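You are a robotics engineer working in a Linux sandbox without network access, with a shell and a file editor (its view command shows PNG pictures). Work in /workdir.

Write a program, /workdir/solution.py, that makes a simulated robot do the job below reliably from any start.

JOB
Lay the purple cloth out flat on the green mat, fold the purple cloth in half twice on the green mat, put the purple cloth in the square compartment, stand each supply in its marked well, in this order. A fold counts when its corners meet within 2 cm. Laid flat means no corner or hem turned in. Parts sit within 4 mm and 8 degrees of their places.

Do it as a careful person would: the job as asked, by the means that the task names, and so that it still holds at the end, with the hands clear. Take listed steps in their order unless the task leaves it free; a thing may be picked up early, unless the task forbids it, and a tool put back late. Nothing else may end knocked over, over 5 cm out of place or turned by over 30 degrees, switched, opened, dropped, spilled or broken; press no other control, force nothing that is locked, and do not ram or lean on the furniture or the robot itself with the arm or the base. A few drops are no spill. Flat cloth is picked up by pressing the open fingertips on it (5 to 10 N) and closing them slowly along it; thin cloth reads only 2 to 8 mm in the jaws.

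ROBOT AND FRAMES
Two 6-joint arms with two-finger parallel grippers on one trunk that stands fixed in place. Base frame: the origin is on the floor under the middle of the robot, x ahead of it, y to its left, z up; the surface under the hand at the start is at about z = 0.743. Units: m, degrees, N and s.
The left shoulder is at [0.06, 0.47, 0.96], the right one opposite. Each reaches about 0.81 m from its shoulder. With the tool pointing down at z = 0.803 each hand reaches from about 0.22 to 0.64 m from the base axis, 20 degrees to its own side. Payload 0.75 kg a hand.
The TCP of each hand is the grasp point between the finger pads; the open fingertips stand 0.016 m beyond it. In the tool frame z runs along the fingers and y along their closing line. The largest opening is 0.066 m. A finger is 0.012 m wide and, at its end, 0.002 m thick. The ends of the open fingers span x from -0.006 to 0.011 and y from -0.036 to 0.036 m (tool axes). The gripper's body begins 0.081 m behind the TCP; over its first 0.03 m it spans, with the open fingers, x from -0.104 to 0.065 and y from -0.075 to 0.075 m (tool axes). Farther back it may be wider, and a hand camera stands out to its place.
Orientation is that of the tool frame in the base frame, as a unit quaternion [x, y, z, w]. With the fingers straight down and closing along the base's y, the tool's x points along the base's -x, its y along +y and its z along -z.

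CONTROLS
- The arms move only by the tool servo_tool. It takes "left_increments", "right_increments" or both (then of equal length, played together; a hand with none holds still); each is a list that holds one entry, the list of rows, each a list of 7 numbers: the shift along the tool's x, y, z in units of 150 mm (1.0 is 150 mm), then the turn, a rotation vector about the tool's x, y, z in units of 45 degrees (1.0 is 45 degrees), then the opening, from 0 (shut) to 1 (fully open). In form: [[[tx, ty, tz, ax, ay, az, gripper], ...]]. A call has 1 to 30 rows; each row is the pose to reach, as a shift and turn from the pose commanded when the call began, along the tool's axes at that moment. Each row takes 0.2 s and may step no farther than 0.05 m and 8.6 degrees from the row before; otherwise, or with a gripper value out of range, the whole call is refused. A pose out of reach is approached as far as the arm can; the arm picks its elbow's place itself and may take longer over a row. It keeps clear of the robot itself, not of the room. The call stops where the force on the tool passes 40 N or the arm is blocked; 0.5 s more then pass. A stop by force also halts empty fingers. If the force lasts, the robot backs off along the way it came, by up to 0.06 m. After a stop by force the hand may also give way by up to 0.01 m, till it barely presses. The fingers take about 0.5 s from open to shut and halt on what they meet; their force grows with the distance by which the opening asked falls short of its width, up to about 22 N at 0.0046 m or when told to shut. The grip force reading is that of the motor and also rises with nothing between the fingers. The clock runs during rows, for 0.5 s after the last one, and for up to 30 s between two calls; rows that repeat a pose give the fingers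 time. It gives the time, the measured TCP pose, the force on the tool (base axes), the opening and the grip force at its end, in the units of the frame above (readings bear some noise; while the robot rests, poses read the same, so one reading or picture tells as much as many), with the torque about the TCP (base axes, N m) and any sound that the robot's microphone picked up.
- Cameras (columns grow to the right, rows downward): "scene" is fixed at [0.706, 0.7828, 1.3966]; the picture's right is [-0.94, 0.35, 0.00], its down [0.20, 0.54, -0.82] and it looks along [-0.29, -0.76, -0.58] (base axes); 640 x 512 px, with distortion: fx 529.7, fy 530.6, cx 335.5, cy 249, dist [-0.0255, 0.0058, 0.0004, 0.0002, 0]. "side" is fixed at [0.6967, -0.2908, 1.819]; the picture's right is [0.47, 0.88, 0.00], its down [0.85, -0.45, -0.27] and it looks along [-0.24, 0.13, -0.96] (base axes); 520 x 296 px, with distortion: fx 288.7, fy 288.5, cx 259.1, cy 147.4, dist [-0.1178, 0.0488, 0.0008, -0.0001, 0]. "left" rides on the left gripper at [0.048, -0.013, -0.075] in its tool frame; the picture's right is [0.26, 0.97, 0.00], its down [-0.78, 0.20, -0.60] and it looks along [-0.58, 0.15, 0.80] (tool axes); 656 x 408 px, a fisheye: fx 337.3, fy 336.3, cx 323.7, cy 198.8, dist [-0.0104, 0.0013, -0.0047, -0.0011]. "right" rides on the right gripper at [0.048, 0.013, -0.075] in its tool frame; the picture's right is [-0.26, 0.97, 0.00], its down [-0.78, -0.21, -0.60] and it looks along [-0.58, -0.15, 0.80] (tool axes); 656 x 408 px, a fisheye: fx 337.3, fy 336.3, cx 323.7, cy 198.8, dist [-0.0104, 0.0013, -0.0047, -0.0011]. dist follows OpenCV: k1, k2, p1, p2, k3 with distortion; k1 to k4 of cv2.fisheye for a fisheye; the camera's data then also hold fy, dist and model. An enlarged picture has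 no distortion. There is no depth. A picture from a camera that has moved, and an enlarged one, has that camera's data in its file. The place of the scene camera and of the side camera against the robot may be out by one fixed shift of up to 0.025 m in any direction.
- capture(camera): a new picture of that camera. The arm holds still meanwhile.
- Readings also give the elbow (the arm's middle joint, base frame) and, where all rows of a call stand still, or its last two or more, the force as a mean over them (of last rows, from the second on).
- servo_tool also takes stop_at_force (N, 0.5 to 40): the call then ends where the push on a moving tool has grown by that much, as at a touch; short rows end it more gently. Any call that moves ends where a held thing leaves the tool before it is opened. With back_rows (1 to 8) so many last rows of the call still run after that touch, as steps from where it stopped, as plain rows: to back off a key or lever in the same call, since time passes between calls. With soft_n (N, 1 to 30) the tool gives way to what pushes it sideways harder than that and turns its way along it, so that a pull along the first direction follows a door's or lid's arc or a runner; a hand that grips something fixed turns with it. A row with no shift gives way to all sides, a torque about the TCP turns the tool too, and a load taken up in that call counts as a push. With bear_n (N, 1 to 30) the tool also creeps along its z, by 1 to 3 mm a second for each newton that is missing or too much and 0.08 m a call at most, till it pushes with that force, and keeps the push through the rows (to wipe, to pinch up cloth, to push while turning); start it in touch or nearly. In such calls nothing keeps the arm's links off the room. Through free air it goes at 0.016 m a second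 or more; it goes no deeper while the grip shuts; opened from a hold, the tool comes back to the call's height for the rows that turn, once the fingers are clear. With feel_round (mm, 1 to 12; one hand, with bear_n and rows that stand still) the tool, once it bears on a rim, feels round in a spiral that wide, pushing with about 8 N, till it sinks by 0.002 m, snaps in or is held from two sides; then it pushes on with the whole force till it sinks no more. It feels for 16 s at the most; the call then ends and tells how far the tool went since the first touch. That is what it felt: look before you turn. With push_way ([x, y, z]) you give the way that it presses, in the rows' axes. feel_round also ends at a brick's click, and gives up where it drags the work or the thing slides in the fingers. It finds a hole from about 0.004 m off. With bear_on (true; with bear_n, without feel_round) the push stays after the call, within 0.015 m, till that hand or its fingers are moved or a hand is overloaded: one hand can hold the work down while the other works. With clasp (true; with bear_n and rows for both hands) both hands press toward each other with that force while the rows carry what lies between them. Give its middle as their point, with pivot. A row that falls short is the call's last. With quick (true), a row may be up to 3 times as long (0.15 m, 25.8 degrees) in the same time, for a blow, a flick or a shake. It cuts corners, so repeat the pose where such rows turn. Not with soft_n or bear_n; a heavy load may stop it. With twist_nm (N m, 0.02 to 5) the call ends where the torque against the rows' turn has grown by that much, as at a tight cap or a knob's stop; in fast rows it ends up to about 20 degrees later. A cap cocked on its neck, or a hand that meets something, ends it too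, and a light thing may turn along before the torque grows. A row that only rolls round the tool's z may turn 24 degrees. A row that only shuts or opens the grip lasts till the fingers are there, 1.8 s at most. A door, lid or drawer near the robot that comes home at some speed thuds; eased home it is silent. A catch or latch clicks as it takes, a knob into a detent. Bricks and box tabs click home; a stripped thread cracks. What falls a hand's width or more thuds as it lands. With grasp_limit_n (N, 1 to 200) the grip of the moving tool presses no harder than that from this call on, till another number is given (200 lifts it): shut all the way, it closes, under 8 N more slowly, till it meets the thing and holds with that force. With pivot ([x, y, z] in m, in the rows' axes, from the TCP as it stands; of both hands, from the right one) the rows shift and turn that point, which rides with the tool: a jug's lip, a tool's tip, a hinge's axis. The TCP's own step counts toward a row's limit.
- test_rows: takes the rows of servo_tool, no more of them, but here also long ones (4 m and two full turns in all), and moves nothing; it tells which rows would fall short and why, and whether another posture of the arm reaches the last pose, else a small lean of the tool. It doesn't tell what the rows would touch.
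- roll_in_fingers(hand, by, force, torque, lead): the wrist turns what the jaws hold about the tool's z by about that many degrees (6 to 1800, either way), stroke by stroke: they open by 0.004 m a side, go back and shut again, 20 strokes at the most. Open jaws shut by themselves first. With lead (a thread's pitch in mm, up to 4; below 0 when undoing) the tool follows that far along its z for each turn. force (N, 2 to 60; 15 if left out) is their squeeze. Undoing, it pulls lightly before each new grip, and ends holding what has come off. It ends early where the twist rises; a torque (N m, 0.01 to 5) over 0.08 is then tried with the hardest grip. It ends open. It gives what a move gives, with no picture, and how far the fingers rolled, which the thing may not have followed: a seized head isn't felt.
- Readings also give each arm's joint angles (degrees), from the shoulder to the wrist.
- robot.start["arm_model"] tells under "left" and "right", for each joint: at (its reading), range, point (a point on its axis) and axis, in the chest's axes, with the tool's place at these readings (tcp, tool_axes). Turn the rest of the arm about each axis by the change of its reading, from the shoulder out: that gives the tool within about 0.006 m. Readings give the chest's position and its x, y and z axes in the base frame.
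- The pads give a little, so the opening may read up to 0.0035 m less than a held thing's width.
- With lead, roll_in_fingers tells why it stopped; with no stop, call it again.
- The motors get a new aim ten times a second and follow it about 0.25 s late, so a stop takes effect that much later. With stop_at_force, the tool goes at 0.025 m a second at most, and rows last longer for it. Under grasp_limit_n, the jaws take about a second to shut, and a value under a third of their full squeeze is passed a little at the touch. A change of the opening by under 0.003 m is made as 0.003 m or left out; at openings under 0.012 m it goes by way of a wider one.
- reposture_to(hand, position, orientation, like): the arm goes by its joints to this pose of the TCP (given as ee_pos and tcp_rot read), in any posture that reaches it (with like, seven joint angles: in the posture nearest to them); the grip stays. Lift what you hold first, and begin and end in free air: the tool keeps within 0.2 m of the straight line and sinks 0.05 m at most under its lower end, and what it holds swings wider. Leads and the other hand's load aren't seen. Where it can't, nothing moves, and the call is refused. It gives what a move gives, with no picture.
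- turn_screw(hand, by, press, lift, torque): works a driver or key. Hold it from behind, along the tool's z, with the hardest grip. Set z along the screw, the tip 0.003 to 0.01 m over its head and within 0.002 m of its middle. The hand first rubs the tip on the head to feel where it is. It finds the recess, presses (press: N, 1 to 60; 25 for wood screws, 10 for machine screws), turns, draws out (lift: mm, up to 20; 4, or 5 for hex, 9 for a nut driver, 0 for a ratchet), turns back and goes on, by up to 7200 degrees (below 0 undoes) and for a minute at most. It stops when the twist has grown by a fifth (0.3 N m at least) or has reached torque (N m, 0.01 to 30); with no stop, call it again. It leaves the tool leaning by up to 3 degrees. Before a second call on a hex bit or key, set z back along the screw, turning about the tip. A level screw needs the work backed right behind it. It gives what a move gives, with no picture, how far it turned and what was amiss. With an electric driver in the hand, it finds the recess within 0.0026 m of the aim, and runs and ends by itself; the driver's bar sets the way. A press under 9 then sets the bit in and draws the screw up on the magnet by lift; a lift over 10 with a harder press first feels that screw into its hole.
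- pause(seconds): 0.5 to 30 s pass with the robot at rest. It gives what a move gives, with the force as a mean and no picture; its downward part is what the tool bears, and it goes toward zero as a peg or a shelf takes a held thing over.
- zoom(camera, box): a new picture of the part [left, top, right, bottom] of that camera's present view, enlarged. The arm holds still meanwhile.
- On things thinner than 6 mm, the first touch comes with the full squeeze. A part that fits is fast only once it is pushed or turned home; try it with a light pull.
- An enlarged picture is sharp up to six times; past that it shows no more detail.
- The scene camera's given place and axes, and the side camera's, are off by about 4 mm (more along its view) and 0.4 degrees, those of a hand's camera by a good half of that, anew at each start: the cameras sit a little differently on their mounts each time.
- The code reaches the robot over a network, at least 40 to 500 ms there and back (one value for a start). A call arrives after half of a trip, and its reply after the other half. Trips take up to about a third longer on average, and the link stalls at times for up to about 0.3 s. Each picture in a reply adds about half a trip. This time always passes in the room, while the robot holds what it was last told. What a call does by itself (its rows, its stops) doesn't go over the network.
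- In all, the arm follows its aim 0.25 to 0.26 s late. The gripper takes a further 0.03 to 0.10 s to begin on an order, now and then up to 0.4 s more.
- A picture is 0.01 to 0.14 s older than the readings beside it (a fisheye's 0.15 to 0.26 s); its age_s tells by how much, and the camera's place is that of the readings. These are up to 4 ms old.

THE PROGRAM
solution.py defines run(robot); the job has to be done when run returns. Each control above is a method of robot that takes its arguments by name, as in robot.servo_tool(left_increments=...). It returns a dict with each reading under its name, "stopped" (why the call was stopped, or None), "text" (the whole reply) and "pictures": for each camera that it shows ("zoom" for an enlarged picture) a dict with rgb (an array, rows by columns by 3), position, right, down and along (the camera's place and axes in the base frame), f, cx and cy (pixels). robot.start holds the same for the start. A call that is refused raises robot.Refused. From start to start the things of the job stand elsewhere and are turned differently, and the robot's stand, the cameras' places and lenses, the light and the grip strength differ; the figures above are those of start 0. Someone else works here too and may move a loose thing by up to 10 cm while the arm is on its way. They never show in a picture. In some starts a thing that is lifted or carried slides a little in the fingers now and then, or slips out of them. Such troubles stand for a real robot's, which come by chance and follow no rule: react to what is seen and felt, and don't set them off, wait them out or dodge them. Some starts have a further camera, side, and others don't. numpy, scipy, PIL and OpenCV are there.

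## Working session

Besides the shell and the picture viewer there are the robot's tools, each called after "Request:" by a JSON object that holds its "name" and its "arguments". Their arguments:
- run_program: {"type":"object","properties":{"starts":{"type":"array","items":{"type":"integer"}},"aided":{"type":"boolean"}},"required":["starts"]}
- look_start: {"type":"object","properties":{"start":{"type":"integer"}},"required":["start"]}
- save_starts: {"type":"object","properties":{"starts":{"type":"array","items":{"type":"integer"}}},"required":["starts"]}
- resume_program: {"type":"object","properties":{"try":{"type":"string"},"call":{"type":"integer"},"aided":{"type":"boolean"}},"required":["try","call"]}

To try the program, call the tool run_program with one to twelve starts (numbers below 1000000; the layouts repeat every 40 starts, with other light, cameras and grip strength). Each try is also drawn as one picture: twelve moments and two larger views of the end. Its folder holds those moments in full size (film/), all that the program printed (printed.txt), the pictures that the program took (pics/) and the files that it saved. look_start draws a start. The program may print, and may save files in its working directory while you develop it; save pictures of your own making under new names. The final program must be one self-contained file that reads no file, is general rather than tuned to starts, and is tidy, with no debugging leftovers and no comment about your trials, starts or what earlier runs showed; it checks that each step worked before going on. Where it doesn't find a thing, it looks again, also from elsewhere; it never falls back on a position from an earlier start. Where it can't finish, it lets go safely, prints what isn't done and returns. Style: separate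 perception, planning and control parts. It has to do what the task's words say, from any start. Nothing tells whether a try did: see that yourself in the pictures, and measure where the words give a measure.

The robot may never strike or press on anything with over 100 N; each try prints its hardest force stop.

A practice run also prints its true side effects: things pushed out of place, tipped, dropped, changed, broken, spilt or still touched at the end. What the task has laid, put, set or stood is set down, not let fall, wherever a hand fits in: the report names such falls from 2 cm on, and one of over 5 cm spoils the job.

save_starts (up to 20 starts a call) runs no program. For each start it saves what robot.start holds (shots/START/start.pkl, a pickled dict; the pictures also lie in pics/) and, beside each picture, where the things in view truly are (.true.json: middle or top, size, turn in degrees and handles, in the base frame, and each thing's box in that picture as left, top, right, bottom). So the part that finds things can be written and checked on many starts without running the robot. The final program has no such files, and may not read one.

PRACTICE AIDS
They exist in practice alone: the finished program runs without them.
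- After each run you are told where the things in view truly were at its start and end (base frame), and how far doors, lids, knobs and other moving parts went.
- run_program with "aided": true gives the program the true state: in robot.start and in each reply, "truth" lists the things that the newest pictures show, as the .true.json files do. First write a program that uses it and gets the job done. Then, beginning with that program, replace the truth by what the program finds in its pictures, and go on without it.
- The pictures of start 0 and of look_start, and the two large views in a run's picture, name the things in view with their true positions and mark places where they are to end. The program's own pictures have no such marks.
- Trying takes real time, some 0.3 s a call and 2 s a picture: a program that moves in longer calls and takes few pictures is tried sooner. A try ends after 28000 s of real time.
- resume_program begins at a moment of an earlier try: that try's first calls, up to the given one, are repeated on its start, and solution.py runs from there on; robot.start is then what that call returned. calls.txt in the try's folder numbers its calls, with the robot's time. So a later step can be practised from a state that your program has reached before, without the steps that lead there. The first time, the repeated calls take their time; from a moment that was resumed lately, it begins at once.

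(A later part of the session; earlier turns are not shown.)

```bash
cd /workdir/dev; cat src/60_rig.py src/70_calibrate.py
```

```text
# ======================================================================================
# Control: motion and cameras
# ======================================================================================

ROW_SHIFT = 0.049
ROW_TURN = math.radians(8.4)
JOINT_FRICTION = np.radians([0.15, 0.9, 0.5, 0.25, 0.3, 0.3])
JOINT_STIFFNESS = np.array([150.0, 500.0, 420.0, 40.0, 80.0, 40.0])
USUAL_POSTURE = [0.0, 0.0, 0.0, 90.0, 0.0, 80.0, 0.0]


class Rig:
    """Moves the fingertips to true poses in the table frame and takes corrected pictures.

    The table frame is the base frame, turned about the mat's middle to lie square with the mat.
    """

    def __init__(self, robot):
        self.robot = robot
        self.state = robot.start
        self.fixed = [c for c in ("scene", "side") if c in robot.start["pictures"]]
        self.gain = {}
        self.camera_fix = {c: np.eye(4) for c in self.fixed}
        self.opening = {h: float(np.clip(self.state[h + "_opening"], 0, FULL_OPENING)) for h in HANDS}
        self.droop = {h: np.zeros(6) for h in HANDS}
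        self.adrift = set()
        self.set_frame(np.eye(4))
        self.command = {h: self.base_reading(h) for h in HANDS}

    def set_frame(self, frame):
        self.frame = frame
        start = self.robot.start
        chest = frame @ pose(start["chest position"], np.array(start["chest axes"]).T)
        self.arms = {h: Arm(start["arm_model"][h], chest) for h in HANDS}

    # ---- readings

    def base_reading(self, hand):
        return pose(self.state[hand + "_ee_pos"], Rotation.from_quat(self.state[hand + "_tcp_rot"]).as_matrix())

    def reading(self, hand):
        return self.frame @ self.base_reading(hand)

    def tips(self, hand):
        return self.arms[hand].tips_at(self.reading(hand))

    def place(self, hand):
        return self.tips(hand)[:3, 3]

    def gap(self, hand):
        return self.state[hand + "_opening"]

    def force(self, hand):
        return self.frame[:3, :3] @ self.state.get(hand + "_mean force", self.state[hand + "_force"])

    # ---- motion

    def pause(self, seconds=0.5):
        self.state = self.robot.pause(seconds=seconds)

    def commands_for(self, hand, path, rest):
        """Base-frame commands that lead the joints by their friction and droop along a fingertip path."""
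        arm, before, commands = self.arms[hand], self.reading(hand), []
        for tips in path:
            aim = arm.reading_for(tips)
            jacobian = arm.jacobian(aim)
            travel = np.linalg.lstsq(jacobian, twist_between(before, aim), rcond=0.01)[0]
            lead = JOINT_FRICTION * np.tanh(travel / JOINT_FRICTION * 2)
            commands.append(nudge(jacobian @ (lead + self.droop[hand]), aim[:3, 3]) @ aim)
            before = aim
        if rest:
            commands += [commands[-1], nudge(arm.jacobian(before) @ self.droop[hand], before[:3, 3]) @ before]
        return [np.linalg.inv(self.frame) @ c for c in commands]

    def send(self, commands, openings, **options):
        """Play base-frame commands, split so that every row and call is within the limits."""
        hands = list(commands)
        stretch = 3 if options.get("quick") else 1
        rows, before = [], self.command
        for k in range(len(commands[hands[0]])):
            moves = {h: twist_between(before[h], commands[h][k]) for h in hands}
            parts = int(max(max(length(m[:3]) / ROW_SHIFT, length(m[3:]) / ROW_TURN)
                            for m in moves.values()) / stretch) + 1
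            rows += [{h: (nudge(moves[h] * part / parts, before[h][:3, 3]) @ before[h],
                          openings[h][min(k, len(openings[h]) - 1)]) for h in hands}
                     for part in range(1, parts + 1)]
            before = {h: commands[h][k] for h in hands}
        for first in range(0, len(rows), 30):
            increments = {}
            for h in hands:
                origin, listed = np.linalg.inv(self.command[h]), []
                for row in rows[first:first + 30]:
                    self.command[h], self.opening[h] = row[h]
                    step = origin @ self.command[h]
                    listed.append([*(step[:3, 3] / 0.15), *(np.degrees(turn_vector(step[:3, :3])) / 45),
                                   np.clip(self.opening[h] / FULL_OPENING, 0, 1)])
                increments[h + "_increments"] = [np.array(listed).tolist()]
            self.state = self.robot.servo_tool(**increments, **options)
            if self.state["stopped"] or "out of reach" in self.state["text"]:
                self.command.update({h: self.base_reading(h) for h in hands})
                self.adrift.update(hands)
                return False
        return True

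    def reposture(self, hand, tips):
        """Go by the joints to a pose in free air; after that the commanded pose is known exactly."""
        command = self.commands_for(hand, [tips], True)[-1]
        try:
            self.state = self.robot.reposture_to(hand=hand, position=command[:3, 3].tolist(), like=USUAL_POSTURE,
                                                 orientation=Rotation.from_matrix(command[:3, :3]).as_quat().tolist())
        except self.robot.Refused:
            return
        self.command[hand] = self.base_reading(hand) if self.state["stopped"] else command
        self.adrift.discard(hand)

    def follow(self, paths, opening=None, rest=False, **options):
        """Play fingertip paths of equal length, one pose a row; False if the robot stopped short.

        `opening` is a width, or one width a row. With `rest` the arms end without drift.
        """
        commands = {h: self.commands_for(h, path, rest) for h, path in paths.items()}
        openings = {h: np.atleast_1d(self.opening[h] if opening is None else opening) for h in paths}
        return self.send(commands, openings, **options)

    def route(self, stops, pace=0.045):
        """Paths through each hand's list of poses, the hands passing their n-th poses together."""
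        paths = {h: [self.tips(h)] for h in stops}
        for leg in zip(*stops.values()):
            moves = [twist_between(paths[h][-1], t) for h, t in zip(stops, leg)]
            count = int(max(max(length(m[:3]) / pace, length(m[3:]) / (0.92 * ROW_TURN)) for m in moves)) + 1
            for h, t in zip(stops, leg):
                paths[h] += self.arms[h].sweep(paths[h][-1], t, count)
        return {h: path[1:] for h, path in paths.items()}

    def go(self, stops, opening=None, pace=0.045, rest=False, **options):
        """Move through free air; coming to rest also teaches how far the joints droop."""
        done = self.follow(self.route(stops, pace), opening, rest, **options)
        if done and rest:
            for h, poses in stops.items():
                self.droop[h] += 0.7 * np.clip(self.joint_error(h, poses[-1]), -0.04, 0.04)
        return done

    def joint_error(self, hand, tips):
        aim = self.arms[hand].reading_for(tips)
        return np.linalg.lstsq(self.arms[hand].jacobian(aim), twist_between(self.reading(hand), aim), rcond=0.01)[0]

    def settle(self, goals, tolerance, tries=3):
        """Correct the hands' poses until their fingertips are within the tolerance."""
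        for _ in range(tries):
            if all(length(self.place(h) - t[:3, 3]) < tolerance for h, t in goals.items()):
                break
            self.go({h: [t] for h, t in goals.items()}, rest=True)

    def push_along(self, shifts, opening=None, **options):
        """Play shifts from the present commands, one a row, as for pressing or gripping where the arms stand."""
        commands = {h: [shifted(self.command[h], s @ self.frame[:3, :3]) for s in rows] for h, rows in shifts.items()}
        openings = {h: np.atleast_1d(self.opening[h] if opening is None else opening) for h in shifts}
        return self.send(commands, openings, **options)

    def work_fingers(self, twists, openings):
        """Play twists about the fingertips from the present commands, going on where cloth slips in the jaws."""
        back = np.linalg.inv(self.frame)
        commands = {h: [back @ nudge(twist, self.place(h)) @ self.frame @ self.command[h] for twist in rows]
                    for h, rows in twists.items()}
        done = 0
        while done < len(openings):
            if self.send({h: rows[done:] for h, rows in commands.items()}, {h: openings[done:] for h in commands}):
                break
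            slipped = re.search(r"stopped in row (\d+).*held thing", self.state["text"])
            if not slipped:
                return False
            done += max(int(slipped.group(1)) - 1, 1)
        return True

    def push(self, shifts, opening=None, rows=1, **options):
        return self.push_along({h: [shift] * rows for h, shift in shifts.items()}, opening, **options)

    def give(self, hand, force):
        """The shift of the command that makes the soft joints exert this force at the fingertips."""
        lever = self.arms[hand].jacobian(self.reading(hand))[:3]
        return lever @ (lever.T @ force / JOINT_STIFFNESS)

    def grip(self, hands, opening, **options):
        return self.push({h: np.zeros(3) for h in hands}, opening, np.size(opening), **options)

    # ---- pictures

    def develop(self, camera, picture):
        view = View(picture, self.frame)
        fix = self.camera_fix[camera] if camera in self.fixed else self.arms[camera].correction(self.reading(camera))
        view.pose = fix @ view.nominal
        if self.gain.get(camera) is None:
            self.gain[camera] = colour_gain(view)
        if self.gain[camera] is not None:
            view.rgb = view.rgb * self.gain[camera]
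        return view

    def first_view(self, camera):
        return self.develop(camera, self.robot.start["pictures"][camera])

    def look(self, camera):
        return self.develop(camera, self.robot.capture(camera=camera)["pictures"][camera])

    def look_at(self, camera, points):
        """A fixed camera's picture, enlarged to the part that holds the points."""
        whole = self.first_view(camera)
        pixels = whole.project(points)
        low = np.clip(pixels.min(0), 0, whole.size - 40)
        high = np.clip(pixels.max(0), low + 40, whole.size)
        box = [int(v) for v in (*low, *high)]
        return self.develop(camera, self.robot.zoom(camera=camera, box=box)["pictures"]["zoom"])
# ======================================================================================
# Control: calibration on the mat
# ======================================================================================

# Fingertip poses for sighting the mat: ahead of its middle, outward, up, yaw toward the inside, tilt.
SIGHTING_POSES = ((-0.10, 0.17, 0.20, 25, 0), (-0.10, 0.15, 0.09, 10, 0), (0.06, 0.17, 0.09, 85, 0),
                  (0.02, 0.13, 0.06, 50, 30), (-0.09, 0.17, 0.07, 75, 10))


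def parking_pose(rig, hand):
    arm = rig.arms[hand]
    return pose(at_height(arm.shoulder + 0.30 * heading(8 * SIDE[hand]), MAT_Z + 0.26), tool_axes())


def park(rig, hands=HANDS):
    """Raise the hands and swing them out of the fixed cameras' view of the mat."""
    stops = {}
    for h in hands:
        raised = at_height(rig.place(h), max(rig.place(h)[2], MAT_Z + 0.13))
        yaw, lean = yaw_and_lean(rig.tips(h)[:3, :3])
        stops[h] = [rig.arms[h].reaching(raised, yaw, length(lean)), parking_pose(rig, h)]
    rig.go(stops)
    for h in rig.adrift.intersection(hands):
        rig.reposture(h, parking_pose(rig, h))


def locate_mat(rig):
    """Fix the table frame on the mat and correct the fixed cameras; gives the mat's middle."""
    for camera in rig.fixed * 2:
        found = find_mat(rig.look(camera))
        if found:
            break
    else:
        raise Setback("the green mat was not found")
    mat, yaw = found
    rig.set_frame(nudge(np.array([0, 0, 0, 0, 0, -math.radians(yaw)]), mat))
    for camera in rig.fixed:
        view = rig.look_at(camera, at_height(box_corners(mat, MAT_HALF + 0.03), MAT_Z))
        sighting = sight_on_mat(view, mat, view.eye, twist_prior(0.03, 1.0))
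        if sighting:
            rig.camera_fix[camera] = nudge(sighting[0], view.eye)
    return mat


def refine_arm(arm, view, reading, mat, use_grid=True):
    """Let the mat in a hand's picture refine that arm's model; False if the mat was not made out."""
    view.pose = arm.correction(reading) @ view.nominal
    sighting = sight_on_mat(view, mat, reading[:3, 3], arm.certainty(reading), use_grid)
    if sighting:
        arm.learn(reading, *sighting)
        view.pose = arm.correction(reading) @ view.nominal
    return bool(sighting)


def calibrate_arms(rig, mat):
    """Sight the mat's border from several postures, then its grid, then the hand's own fingers."""
    shots = {h: [] for h in HANDS}
    for count, (ahead, outward, up, yaw, tilt) in enumerate(SIGHTING_POSES * 2):
        if count >= len(SIGHTING_POSES) and min(map(len, shots.values())) >= 4:
            break
        rig.go({h: [rig.arms[h].reaching(mat + [ahead, outward * SIDE[h], up], -yaw * SIDE[h], tilt)] for h in HANDS},
               opening=(0.06, 0.04)[count % 2], rest=True)
        for h in HANDS:
            view = rig.look(h)
            if refine_arm(rig.arms[h], view, rig.reading(h), mat, use_grid=False):
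                shots[h].append((view, rig.reading(h), rig.gap(h)))
    for h, arm in rig.arms.items():
        if sum(refine_arm(arm, view, reading, mat) for view, reading, _ in shots[h]) < 2:
            raise Setback(f"the {h} hand's camera could not make out the mat")
        for view, reading, _ in shots[h]:  #D
            view.pose = arm.correction(reading) @ view.nominal  #D
            q = sight_on_mat(view, mat, reading[:3, 3], arm.certainty(reading))  #D
            if q is None or length(q[0][:3]) > 0.0006: say("CAL", h, q and q[0] * [1000, 1000, 1000, 57, 57, 57])  #D
        for view, _, _ in shots[h]:
            view.pose = view.nominal
        arm.tip = pose(TIP - camera_seat(shots[h]))
        say("seat", h, (TIP - arm.tip[:3, 3]) * 1000, "droop", np.degrees(rig.droop[h]).round(2))  #D
```

```bash
cd /workdir/dev; cat src/75_cloth_moves.py common.py old/e15.py
```

```text
# ======================================================================================
# Control: handling the cloth
# ======================================================================================

EMPTY_GAP = 0.0007
PRESS_FORCE = 8.0
GATHERED_GAP = 0.008
TAUT_FORCE = 3.5
FINGER_STEP = {1: 0.00045, 2: 0.0014}


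def survey(rig, centre, half=MAT_HALF + 0.04, hands=HANDS, z=MAT_Z + 0.002):
    """The cloth's silhouette round a place; without the overhead camera the hands' cameras help out."""
    views = [rig.look_at(camera, at_height(box_corners(centre, half), MAT_Z)) for camera in rig.fixed]
    if "side" not in rig.fixed:
        aside = 0.16 + 0.10 * (len(hands) - 1)
        rig.go({h: [rig.arms[h].reaching(centre + [-0.03, aside * SIDE[h], 0.36], -90 * SIDE[h])] for h in hands},
               opening=FULL_OPENING, rest=True)
        views += [rig.look(h) for h in hands]
    return Silhouette(views, centre, z=z)


def holding(rig, hands):
    return all(rig.gap(h) > EMPTY_GAP for h in hands)


def travel(rig, holds, **options):
    """Pass through a list of holds in free air."""
    holds = [reachable(rig.arms, hold) for hold in holds]
    return rig.go({h: [hold[h] for hold in holds] for h in holds[0]}, **options)


def touch(rig, hold, force):
    """Come to rest just above the poses, then press the fingertips on the table."""
    hover = reachable(rig.arms, moved(hold, UP * 0.012))
    rig.settle(hover, 0.0015, 2)
    if not rig.follow({h: [shifted(t, UP * 0.004), shifted(t, rig.give(h, -UP * force / 2))] for h, t in hold.items()}):
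        return False
    for _ in range(2):
        excess = {h: rig.force(h) - UP * force for h in hold}
        shifts = {h: rig.give(h, 0.6 * np.clip(f, -7, 7)) for h, f in excess.items() if length(f / [4, 4, 2]) > 1}
        if shifts and not rig.push(shifts):
            return False
    say("  force", err(rig, hold), [rig.force(h).round(1) for h in hold], "level", [round(float(rig.tips(h)[2, 1]) * 57.3, 1) for h in hold])  #D
    return True


def nip_roll(nip, opening):
    """The turn that keeps the sweeping fingertip on the table while the other one stands on the cloth."""
    return np.cross(nip.way, UP) * FINGER_STEP[nip.layers] / max(opening, 0.01)


def take(rig, nips, shape, force=PRESS_FORCE):
    """Check the cloth's edge from close by, nip it and lift it a little; gives the hold, or None."""
    opening = max(nip.bite for nip in nips.values()) + 0.008
    hold = {h: pose(nip.tips[:3, 3] + nip.way * (nip.bite - opening / 2), turn(nip_roll(nip, opening)) @ nip.tips[:3, :3])
            for h, nip in nips.items()}
    if not travel(rig, [moved(hold, UP * 0.09), moved(hold, UP * 0.035)], opening=opening, rest=True):
        return None
    for h, nip in nips.items():
        view = rig.look(h)
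        if not shape.agrees_with(view, nip.tips[:3, 3]):
            say("RES DISAGREE", h)  #D
            if 0:  #D
                return None
        offset = edge_offset(view, nip.tips[:3, 3] + UP * 0.002 * nip.layers, nip.way)
        say("  edge", h, offset and mm(offset))  #D
        hold[h] = shifted(hold[h], nip.way * np.clip(offset or 0.0, -0.015, 0.015))
    if not touch(rig, hold, force):
        return None
    widths = np.linspace(opening, GATHERED_GAP, 7)[1:]
    rig.work_fingers({h: [np.append(nip.way * (opening - w) / 2, nip_roll(nip, w) - nip_roll(nip, opening))
                          for w in widths] for h, nip in nips.items()}, widths)
    rig.work_fingers({h: [np.append(nip.way * 0.003 + rig.give(h, UP * force * ease), np.zeros(3))
                          for ease in (0.3, 0.5, 0.7, 1.0)] for h, nip in nips.items()}, [GATHERED_GAP, 0.0, 0.0, 0.0])
    hold = {h: pose(hold[h][:3, 3] + nip.way * opening / 2, nip.tips[:3, :3]) for h, nip in nips.items()}
    travel(rig, [moved(hold, UP * 0.04)], opening=0.0, pace=0.014)
    say("RES nipped", [(h[0], round(rig.gap(h) * 1000, 1), mm(n.bite), round(length(yaw_and_lean(n.tips[:3, :3])[1])), mm((true_corners()[length(true_corners() - rig.place(h)).argsort()[:n.layers]] - rig.place(h)) @ np.array([np.cross(n.way, UP), n.way, UP]).T)) for h, n in nips.items()])  #D
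    return hold


def let_go(rig, hold, outward, opening=0.026):
    """Open the jaws while moving on just above the table, so that the flaps in them are laid outward."""
    holds = [reachable(rig.arms, {h: shifted(t, outward[h] * d) for h, t in hold.items()})
             for d in (0.004, 0.008, 0.013, 0.022, 0.036)]
    rig.follow({h: [step[h] for step in holds] for h in hold}, np.array([0.3, 0.6, 1.0]) * opening)


def put_back(rig, hold, nips):
    """Give up a hold where it was taken."""
    back = {h: shifted(t, UP * 0.006 - nips[h].way * 0.006) for h, t in hold.items()}
    travel(rig, [back], pace=0.02)
    let_go(rig, back, {h: -nips[h].way for h in hold})


def pick_up(rig, nips, shape):
    """A hold with cloth in every hand; or else None, with the hands parked."""
    hold = take(rig, nips, shape)
    if hold and holding(rig, hold):
        return hold
    if hold:
        put_back(rig, hold, nips)
    park(rig)
    return None


def tension(rig):
    line = unit(rig.base_reading("left")[:3, 3] - rig.base_reading("right")[:3, 3])
    return line @ np.subtract(rig.state["right_force"], rig.state["left_force"]) / 2


def stretch(rig, hold, widest=0.41):
    """Draw the hands apart until the cloth between them is just taut; gives the width gained."""
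    extra = 0.0
    while tension(rig) < TAUT_FORCE and length(line_of(hold)) + extra < widest and holding(rig, hold):
        extra += 0.016
        travel(rig, [widened(hold, extra)])
    say("RES  taut", round(length(line_of(hold)) + extra, 3), round(tension(rig), 1), [rig.gap(h) for h in hold])  #D
    return extra - np.clip(0.002 * (tension(rig) - 1.5), 0.0, 0.02)


def trail(rig, hand, mat):
    """Let the cloth hang from one hand, then draw it along the mat so that its lowest corner trails."""
    arm, side = rig.arms[hand], SIDE[hand]
    near, far = max(mat[0] - 0.17, 0.27), min(mat[0] + 0.19, 0.63)
    places = [at_height(rig.place(hand), max(rig.place(hand)[2] - MAT_Z, 0.10)), at_height(mat, 0.46),
              [near, mat[1] - 0.19 * side, 0.48], [near + 0.05, mat[1] + 0.02 * side, 0.32],
              [far - 0.02, mat[1] + 0.18 * side, 0.035], [far, mat[1] + 0.19 * side, 0.008]]
    poses = [arm.reaching(np.add(place, UP * MAT_Z), -50 * side) for place in places]
    rig.go({hand: poses})
    let_go(rig, {hand: poses[-1]}, {hand: heading(35 * side)})
    park(rig)


def spread(rig, hold, yaws, mat):
    """Let the cloth hang taut between the hands and draw it down on the mat toward the robot."""
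    drop, way = CLOTH_SIDE - FLAP, heading(180.0)
    last = work_centre(mat) + [FLAP - CLOTH_SIDE / 2, 0.0, 0.006]
    run = min(drop + 0.11, FARTHEST_HANG - last[0])
    start, first = middle_of(hold) + UP * 0.08, last - way * run + UP * (drop + 0.04)
    extra = max(0.23 - length(line_of(hold)), 0.0)
    rise = [widened(squared_up(rig.arms, hold, yaws, start + share * (first - start) + UP * lift, share), share * extra)
            for share, lift in ((0.5, 0.12), (1.0, 0.0))]
    travel(rig, [moved(hold, UP * 0.08)] + rise)
    end = moved(widened(rise[-1], stretch(rig, rise[-1])), last - first)
    travel(rig, draping(end, way, drop, run))
    say("laid", err(rig, end), round(tension(rig), 1), [rig.gap(h) for h in hold])  #D
    let_go(rig, end, {h: way for h in HANDS})
    park(rig)


def iron(rig, shape, mat):
    """Press on two corners with shut fingers and drag the open cloth into place, which also smooths it."""
    corners, centre, inset = shape.quadrangle(), work_centre(mat), 0.02
    away = -1.0 if shape.centre[0] > centre[0] - 0.002 else 1.0
    starts = {}
    for h, (own, opposite, other) in zip(HANDS, ((0, 3, 1), (1, 2, 0)) if away < 0 else ((3, 0, 2), (2, 1, 3))):
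        inward = unit(corners[opposite] - corners[own])
        edge = shape.entry(corners[own] + inset * unit(corners[other] - corners[own]), inward)
        starts[h] = at_height(edge + 0.012 * inward, MAT_Z)
    x = np.mean([start[0] for start in starts.values()])
    x += away * max(away * (centre[0] - x) + CLOTH_SIDE / 2 - 0.01, 0.018)
    width = max(length(starts["left"] - starts["right"]) + 0.002, CLOTH_SIDE - 2 * inset + 0.008)
    shifts = {h: np.array([x, centre[1] + SIDE[h] * width / 2, MAT_Z]) - starts[h] for h in HANDS}
    hold = {}
    for h, arm in rig.arms.items():
        for back in np.arange(0.0, 0.2, 0.005):
            place = starts[h] + shifts[h] + [-away * back, 0.0, 0.0]
            tips = arm.reaching(place, None if away > 0 else -10 * SIDE[h])
            hold[h] = shifted(tips, -shifts[h])
            if length(tips[:3, 3] - place) < 0.001 and arm.room_from_platform(tips) > PLATFORM_ROOM:
                break
    hold = reachable(rig.arms, hold)
    if travel(rig, [moved(hold, UP * 0.08), moved(hold, UP * 0.012)], opening=0.0, rest=True) and touch(rig, hold, 5.0):
        rig.push_along({h: np.outer(np.linspace(0, 1, 7)[1:], shifts[h]) for h in HANDS})
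    park(rig)


def fetch_heap(rig, mat, bite):
    """Bring the cloth from beside the mat onto it."""
    centre = mat + [0.08, 0.35, 0.0]
    shape = survey(rig, centre, 0.24, ["left"], MAT_Z)
    angles = shape.angles(0.02)
    for index in sorted(shape.tips(), key=lambda k: angles[k] / 2000 + 0.3 * shape.outline[k, 1]
                        - length(shape.outline[k] - shape.centre)):
        nips = single_nip(rig.arms, shape, index, bite, ["left"], TABLE_Z)
        if nips:
            break
    draw(shape, closed(nips), "heap")  #D
    if not pick_up(rig, nips, shape):
        return False
    rig.go({"left": [rig.arms["left"].reaching(at_height(shape.centre + [0.02, -0.05], MAT_Z + 0.44))]})
    trail(rig, "left", mat)
    return True


def is_open(shape):
    """Whether all four corners show, so that smoothing is all that is left to do."""
    return shape.area > 0.88 * CLOTH_SIDE ** 2 and shape.sides().min() > 0.295 and shape.faults()[0].max() < 0.011


def is_flat(shape, mat, slack=0.0):
    corners, (blunt, wavy) = shape.quadrangle(), shape.faults()
    return (shape.sides().min() > 0.325 - slack and blunt.max() < 0.008 + slack and wavy.max() < 0.006 + slack
            and (np.abs(corners - mat[:2]) < MAT_HALF + 0.002 + slack).all())


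def unfolding_moves(shape, last_move, last_area, inset):
    """Two-handed holds worth trying on this silhouette, the most promising first."""
    share, hems = shape.area / CLOTH_SIDE ** 2, likely_hems(shape)
    if share > 0.65:
        def merit(odds, first, last):
            chord = shape.outline[last] - shape.outline[first]
            was_held = last_move == "hem" and chord[1] < -0.8 * length(chord)
            return (0.3 * max(odds, 0.0) + 3 - 12 * max(0.98 - length(chord) / CLOTH_SIDE, 0) - was_held
                    - 0.5 * abs(unit(chord)[0]))
        hems = sorted(((merit(*hem), *hem[1:]) for hem in hems if hem[0] > -1.5), reverse=True)
    stuck = last_move == "hem" and shape.area < min(last_area * 1.1, 0.65 * CLOTH_SIDE ** 2)
    moves = [("hem", [(first, inset), (last, -inset)]) for odds, first, last in hems if odds > -0.3 and not stuck]
    near, far = farthest_pair(shape)
    if last_move != "skew" and length(shape.outline[near] - shape.outline[far]) > 1.06 * CLOTH_SIDE:
        moves += [("skew", [(far, -sense * inset), (near, sense * 0.07)]) for sense in (1, -1)]
    if last_move == "skew":
        moves += [("hem", [(first, inset), (last, -inset)]) for odds, first, last in hems[:1] if odds > -1.0]
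    return moves


def lay_flat(rig, mat):
    last_move, last_area, misses, ironed = "trail", 0.0, 0, 0
    for count in range(16):
        shape = survey(rig, mat)
        report("RES %d after %s: area %.2f" % (count, last_move, shape.area / CLOTH_SIDE ** 2))  #D
        if shape.area > 0.8 * CLOTH_SIDE ** 2: say("RES   faults", mm(shape.faults()), mm(shape.sides()))  #D
        if is_flat(shape, mat, 0.001 * ironed):
            draw(shape, {}, "flat")  #D
            return shape
        if is_open(shape) and ironed < 2:
            draw(shape, {}, "iron")  #D
            iron(rig, shape, mat)
            ironed += 1
            continue
        bite = NIP_BITE + 0.002 + 0.008 * (misses % 4)
        plans = ((move, double_nip(rig.arms, shape, spots, bite))
                 for move, spots in unfolding_moves(shape, last_move, last_area, bite - 0.002))
        move, (nips, yaws) = next(((move, plan) for move, plan in plans if plan), ("trail", (None, None)))
        nips = nips or next(filter(None, (single_nip(rig.arms, shape, k, bite) for k in farthest_pair(shape))))
        draw(shape, closed(nips), move)  #D
        hold = pick_up(rig, nips, shape)
        if not hold:
            misses += 1
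            continue
        last_move, last_area, misses, ironed = move, shape.area, 0, 0
        if yaws:
            spread(rig, hold, yaws, mat)
        else:
            trail(rig, *hold, mat)


def fold_over(rig, hold, way, hem, insets, layers):
    """Drag the far end of the held cloth to `hem`, then carry the held end over along `way` and lay it there.

    `insets` tells how far from its corner each hand holds, for the hands that go by the corners.
    """
    sense = np.sign(np.cross(UP, way) @ line_of(hold))
    swing = wrap(bearing(way) + 90 * sense - bearing(line_of(hold)))
    end = placed(hold, hem - way * FLAP, swing)
    stages = [moved(hold, UP * 0.07)] + [moved(end, UP * up - way * back) for back, up in ((0.19, 0.18), (0.14, 0.135))]
    for back, up, reach in ((0.065, 0.07, 0.06), (0.028, 0.038, 0.028)):
        travel(rig, stages + [moved(end, UP * up - way * back)], pace=0.025, rest=True)
        if not holding(rig, hold):
            return False
        stages, views, line = [], {h: rig.look(h) for h in HANDS}, unit(line_of(end))
        z = MAT_Z + 0.002 * layers
        ahead = {h: edge_offset(views[h], at_height(end[h][:3, 3] + way * FLAP, z), -way, reach) for h in HANDS}
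        seen = [a for a in ahead.values() if a is not None] or [0.0]
        goal = {h: shifted(end[h], -way * (seen[0] if ahead[h] is None else ahead[h])) for h in HANDS}
        corners = {h: corner_ahead(views[h], at_height(rig.place(h), z), way, SIDE[h] * line) for h in insets}
        aside = [(c - end[h][:3, 3]) @ line - SIDE[h] * insets[h] for h, c in corners.items() if c is not None]
        say("RES look", {h[0]: a and mm(a) for h, a in ahead.items()}, mm(aside), "corner err", [c is not None and mm(min(c - true_corners(), key=lambda v: length(v * [1, 1, 3]))) for c in corners.values()])  #D
        swing = wrap(bearing(line_of(goal)) - bearing(line))
        end = placed(end, middle_of(goal) + line * np.clip(np.mean(aside or 0.0), -reach, reach), swing)
        way = heading(bearing(way) + swing)
    end = moved(end, UP * (0.002 + 0.004 * layers))
    travel(rig, [moved(end, UP * 0.012 - way * 0.006), end], pace=0.02, rest=True)
    report("RES laid %s" % err(rig, end))  #D
    held = holding(rig, hold)
    let_go(rig, end, {h: way for h in HANDS})
    park(rig)
    return held


def first_fold(rig, shape, mat):
    """Fold the near hem over to the far one."""
    left, right = shape.quadrangle()[:2]
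    inward = across(unit(right - left))
    nips = best_pair(rig.arms, [end_options(rig.arms["left"], left, right, inward),
                                end_options(rig.arms["right"], right, left, inward)])
    hold = nips and pick_up(rig, nips, shape)
    hem = np.array([max(0.475, mat[0] - 0.005), mat[1] + 0.008, MAT_Z])
    return bool(hold) and fold_over(rig, hold, heading(-14.0), hem, {h: CORNER_INSET for h in HANDS}, 1)
def spread_of(cs): return mm(length(cs[:, None, :2] - cs[:, :2]).max())
def between(rig, h, name):
    v = rig.look(h); cv2.imwrite("d_%03d_%s.png" % (SPY.n, name), np.clip(v.rgb[:240, 170:490, ::-1] * 1.3, 0, 255).astype(np.uint8)); return v
def pairs():
    cs = true_corners(); p = min(([(0, 1), (2, 3)], [(0, 3), (1, 2)]), key=lambda p: sum(length(cs[a] - cs[b]) for a, b in p))
    return [mm((cs[a] - cs[b]) * np.sign(cs[a, 2] - cs[b, 2] + 1e-9)) for a, b in sorted(p, key=lambda k: -cs[k[0], 1])]
def left_behind(view, point, way):
    cloth, hidden = cloth_masks(view); side = np.cross(way, UP)
    pts = np.array([at_height(point - way * s + side * l, MAT_Z + 0.002) for s in (0.002, 0.005, 0.008) for l in (-0.008, 0, 0.008)]); px = view.project(pts)
    return round(float(sample(cloth, px).mean()), 2)
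def second_nips(rig, shape, bite=0.021, inset=0.02):
    q = shape.quadrangle(); inward = across(unit(q[2] - q[1]))
    right = [o for o in end_options(rig.arms["right"], q[2], q[1], inward, inset, bite=bite, layers=2) if o[0] < 0.3]
    for tilt in (26, 32, 38):
        nips = best_pair(rig.arms, [end_options(rig.arms["left"], q[1], q[2], inward, 0.018, bite=0.021, layers=2, least_tilt=tilt), right], 0.006)
        if nips: return nips
def carry_box(rig, mat, shape):
    q = shape.quadrangle(); inward = across(unit(q[2] - q[1])); box = true(SPY.truth["square compartment"]["top"]); box[2] = MAT_Z
    nips = {"right": nip_options(rig.arms["right"], at_height((q[1] + q[2]) / 2, MAT_Z), inward, 0.03, 2)[0][1]}
    hold = pick_up(rig, nips, shape)
    if not hold: return
    yaw = 90 * round((yaw_and_lean(hold["right"][:3, :3])[0] + 90 - bearing(inward)) / 90)
    legs = [{"right": pose(at_height(xy, MAT_Z + hz), tool_axes(yaw))} for xy, hz in (([box[0], -0.25], 0.06), (box + [0, -0.06, 0], 0.05), (box + [0, -0.08, 0], 0.03), (box + [0, -0.072, 0], 0.014))]
    travel(rig, legs, pace=0.025); rig.grip(["right"], [0.03] * 2); park(rig, ["right"])
    draw(survey(rig, box, 0.16, ["right"]), {}, "box"); say("RES box", spread_of(true_corners()), mm(true(SPY.truth["purple cloth"]["centre"]) - box), mm(true_corners() - box))
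DEADLINE = 2700
def experiment(robot):
    n = start_number(); rng = np.random.default_rng(n); rig = Rig(robot); park(rig); SPY.mat = mat = locate_mat(rig); calibrate_arms(rig, mat); park(rig); checkpoint(rig, "cal")
    for bite in (0.022, 0.03, 0.038, 0.03):
        if fetch_heap(rig, mat, bite): break
    shape = lay_flat(rig, mat)
    if shape is None: return
    checkpoint(rig, "flat"); curl = n % 2
    if curl:
        q = shape.quadrangle(); o = end_options(rig.arms["right"], q[2], q[1], across(unit(q[2] - q[1])), 0.02); nips = {"right": o[0][1]}; hold = take(rig, nips, shape)
        travel(rig, [moved(hold, UP * 0.005 - nips["right"].way * 0.006)], pace=0.02); rig.grip(["right"], 0.016); park(rig); shape = survey(rig, mat); draw(shape, {}, "curled"); report("RES curled")
    for _ in range(3):
        if first_fold(rig, shape, mat): break
        shape = survey(rig, mat)
    shape = survey(rig, mat); draw(shape, {}, "F1"); checkpoint(rig, "F1"); say("RES fold1", pairs(), mm(shape.sides()), mm(shape.quadrangle() - mat[:2]))
    if not curl:
        for spot in range(4):
            q = shape.quadrangle(); FINGER_STEP[2] = rng.choice([0.0, 0.0006, 0.0012, 0.0018]); force = rng.choice([7.0, 15.0]); nips = {}
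            for h, a, b, s in ((("left", 3, 0, 0.02), ("right", 2, 3, 0.06)), (("left", 3, 0, 0.075), ("right", 2, 1, 0.085)), (("left", 3, 2, 0.06),), (("right", 2, 3, 0.115),))[spot]:
                inward = across(unit(q[b] - q[a])) * (1 if (b - a) % 4 == 1 else -1); nips[h] = end_options(rig.arms[h], q[a], q[b], inward, s, bite=rng.choice([0.018, 0.023]), layers=2)
            nips = best_pair(rig.arms, list(nips.values())) if len(nips) == 2 else {h: o[0][1] for h, o in nips.items()}
            if not nips: continue
            hold = take(rig, nips, shape, force)
            for h in hold: say("RES trial", h, spot, "step", FINGER_STEP[2], "F", force, "bite", mm(nips[h].bite), "gap", rig.gap(h), "behind", left_behind(between(rig, h, "T%s%d_%d_%d" % (h[0], FINGER_STEP[2] * 1e4, force, nips[h].bite * 1000)), hold[h][:3, 3], nips[h].way))
            put_back(rig, hold, nips); park(rig); shape = survey(rig, mat)
        say("RES after trials", pairs())
    for step, force in ((0.001, 12.0), (0.0016, 9.0), (0.0004, 12.0), (0.0012, 16.0), (0.001, 7.0)):
        FINGER_STEP[2] = step; nips = second_nips(rig, shape)
        if not nips: say("RES no nips"); return
        hold = take(rig, nips, shape, force); z = np.sort(true_corners()[:, 2])[2] - rig.place("right")[2]
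        say("RES second", step, force, "z", mm(z), "behind", [left_behind(between(rig, h, "S%s%d" % (h[0], z * 1000)), hold[h][:3, 3], nips[h].way) for h in HANDS])
        if holding(rig, hold) and z > -0.008: break
        put_back(rig, hold, nips); park(rig); shape = survey(rig, mat)
    else: return
    q = shape.quadrangle(); way = at_height(unit(q[0] + q[3] - q[1] - q[2]), 0); end = at_height((q[0] + q[3]) / 2, MAT_Z); hem = end - way * (end[1] - mat[1] - 0.03) / way[1]
    fold_over(rig, hold, way, hem, {"right": 0.02}, 2); shape = survey(rig, mat); draw(shape, {}, "F2"); cs = true_corners(); cs = cs[cs[:, 2].argsort()]; checkpoint(rig, "F2")
    say("RES fold2", spread_of(cs), mm(cs - at_height(cs.mean(0), MAT_Z)), mm(shape.sides())); closeup(rig, at_height(shape.centre, MAT_Z), "F2close", 0.09)
    carry_box(rig, mat, shape)
```

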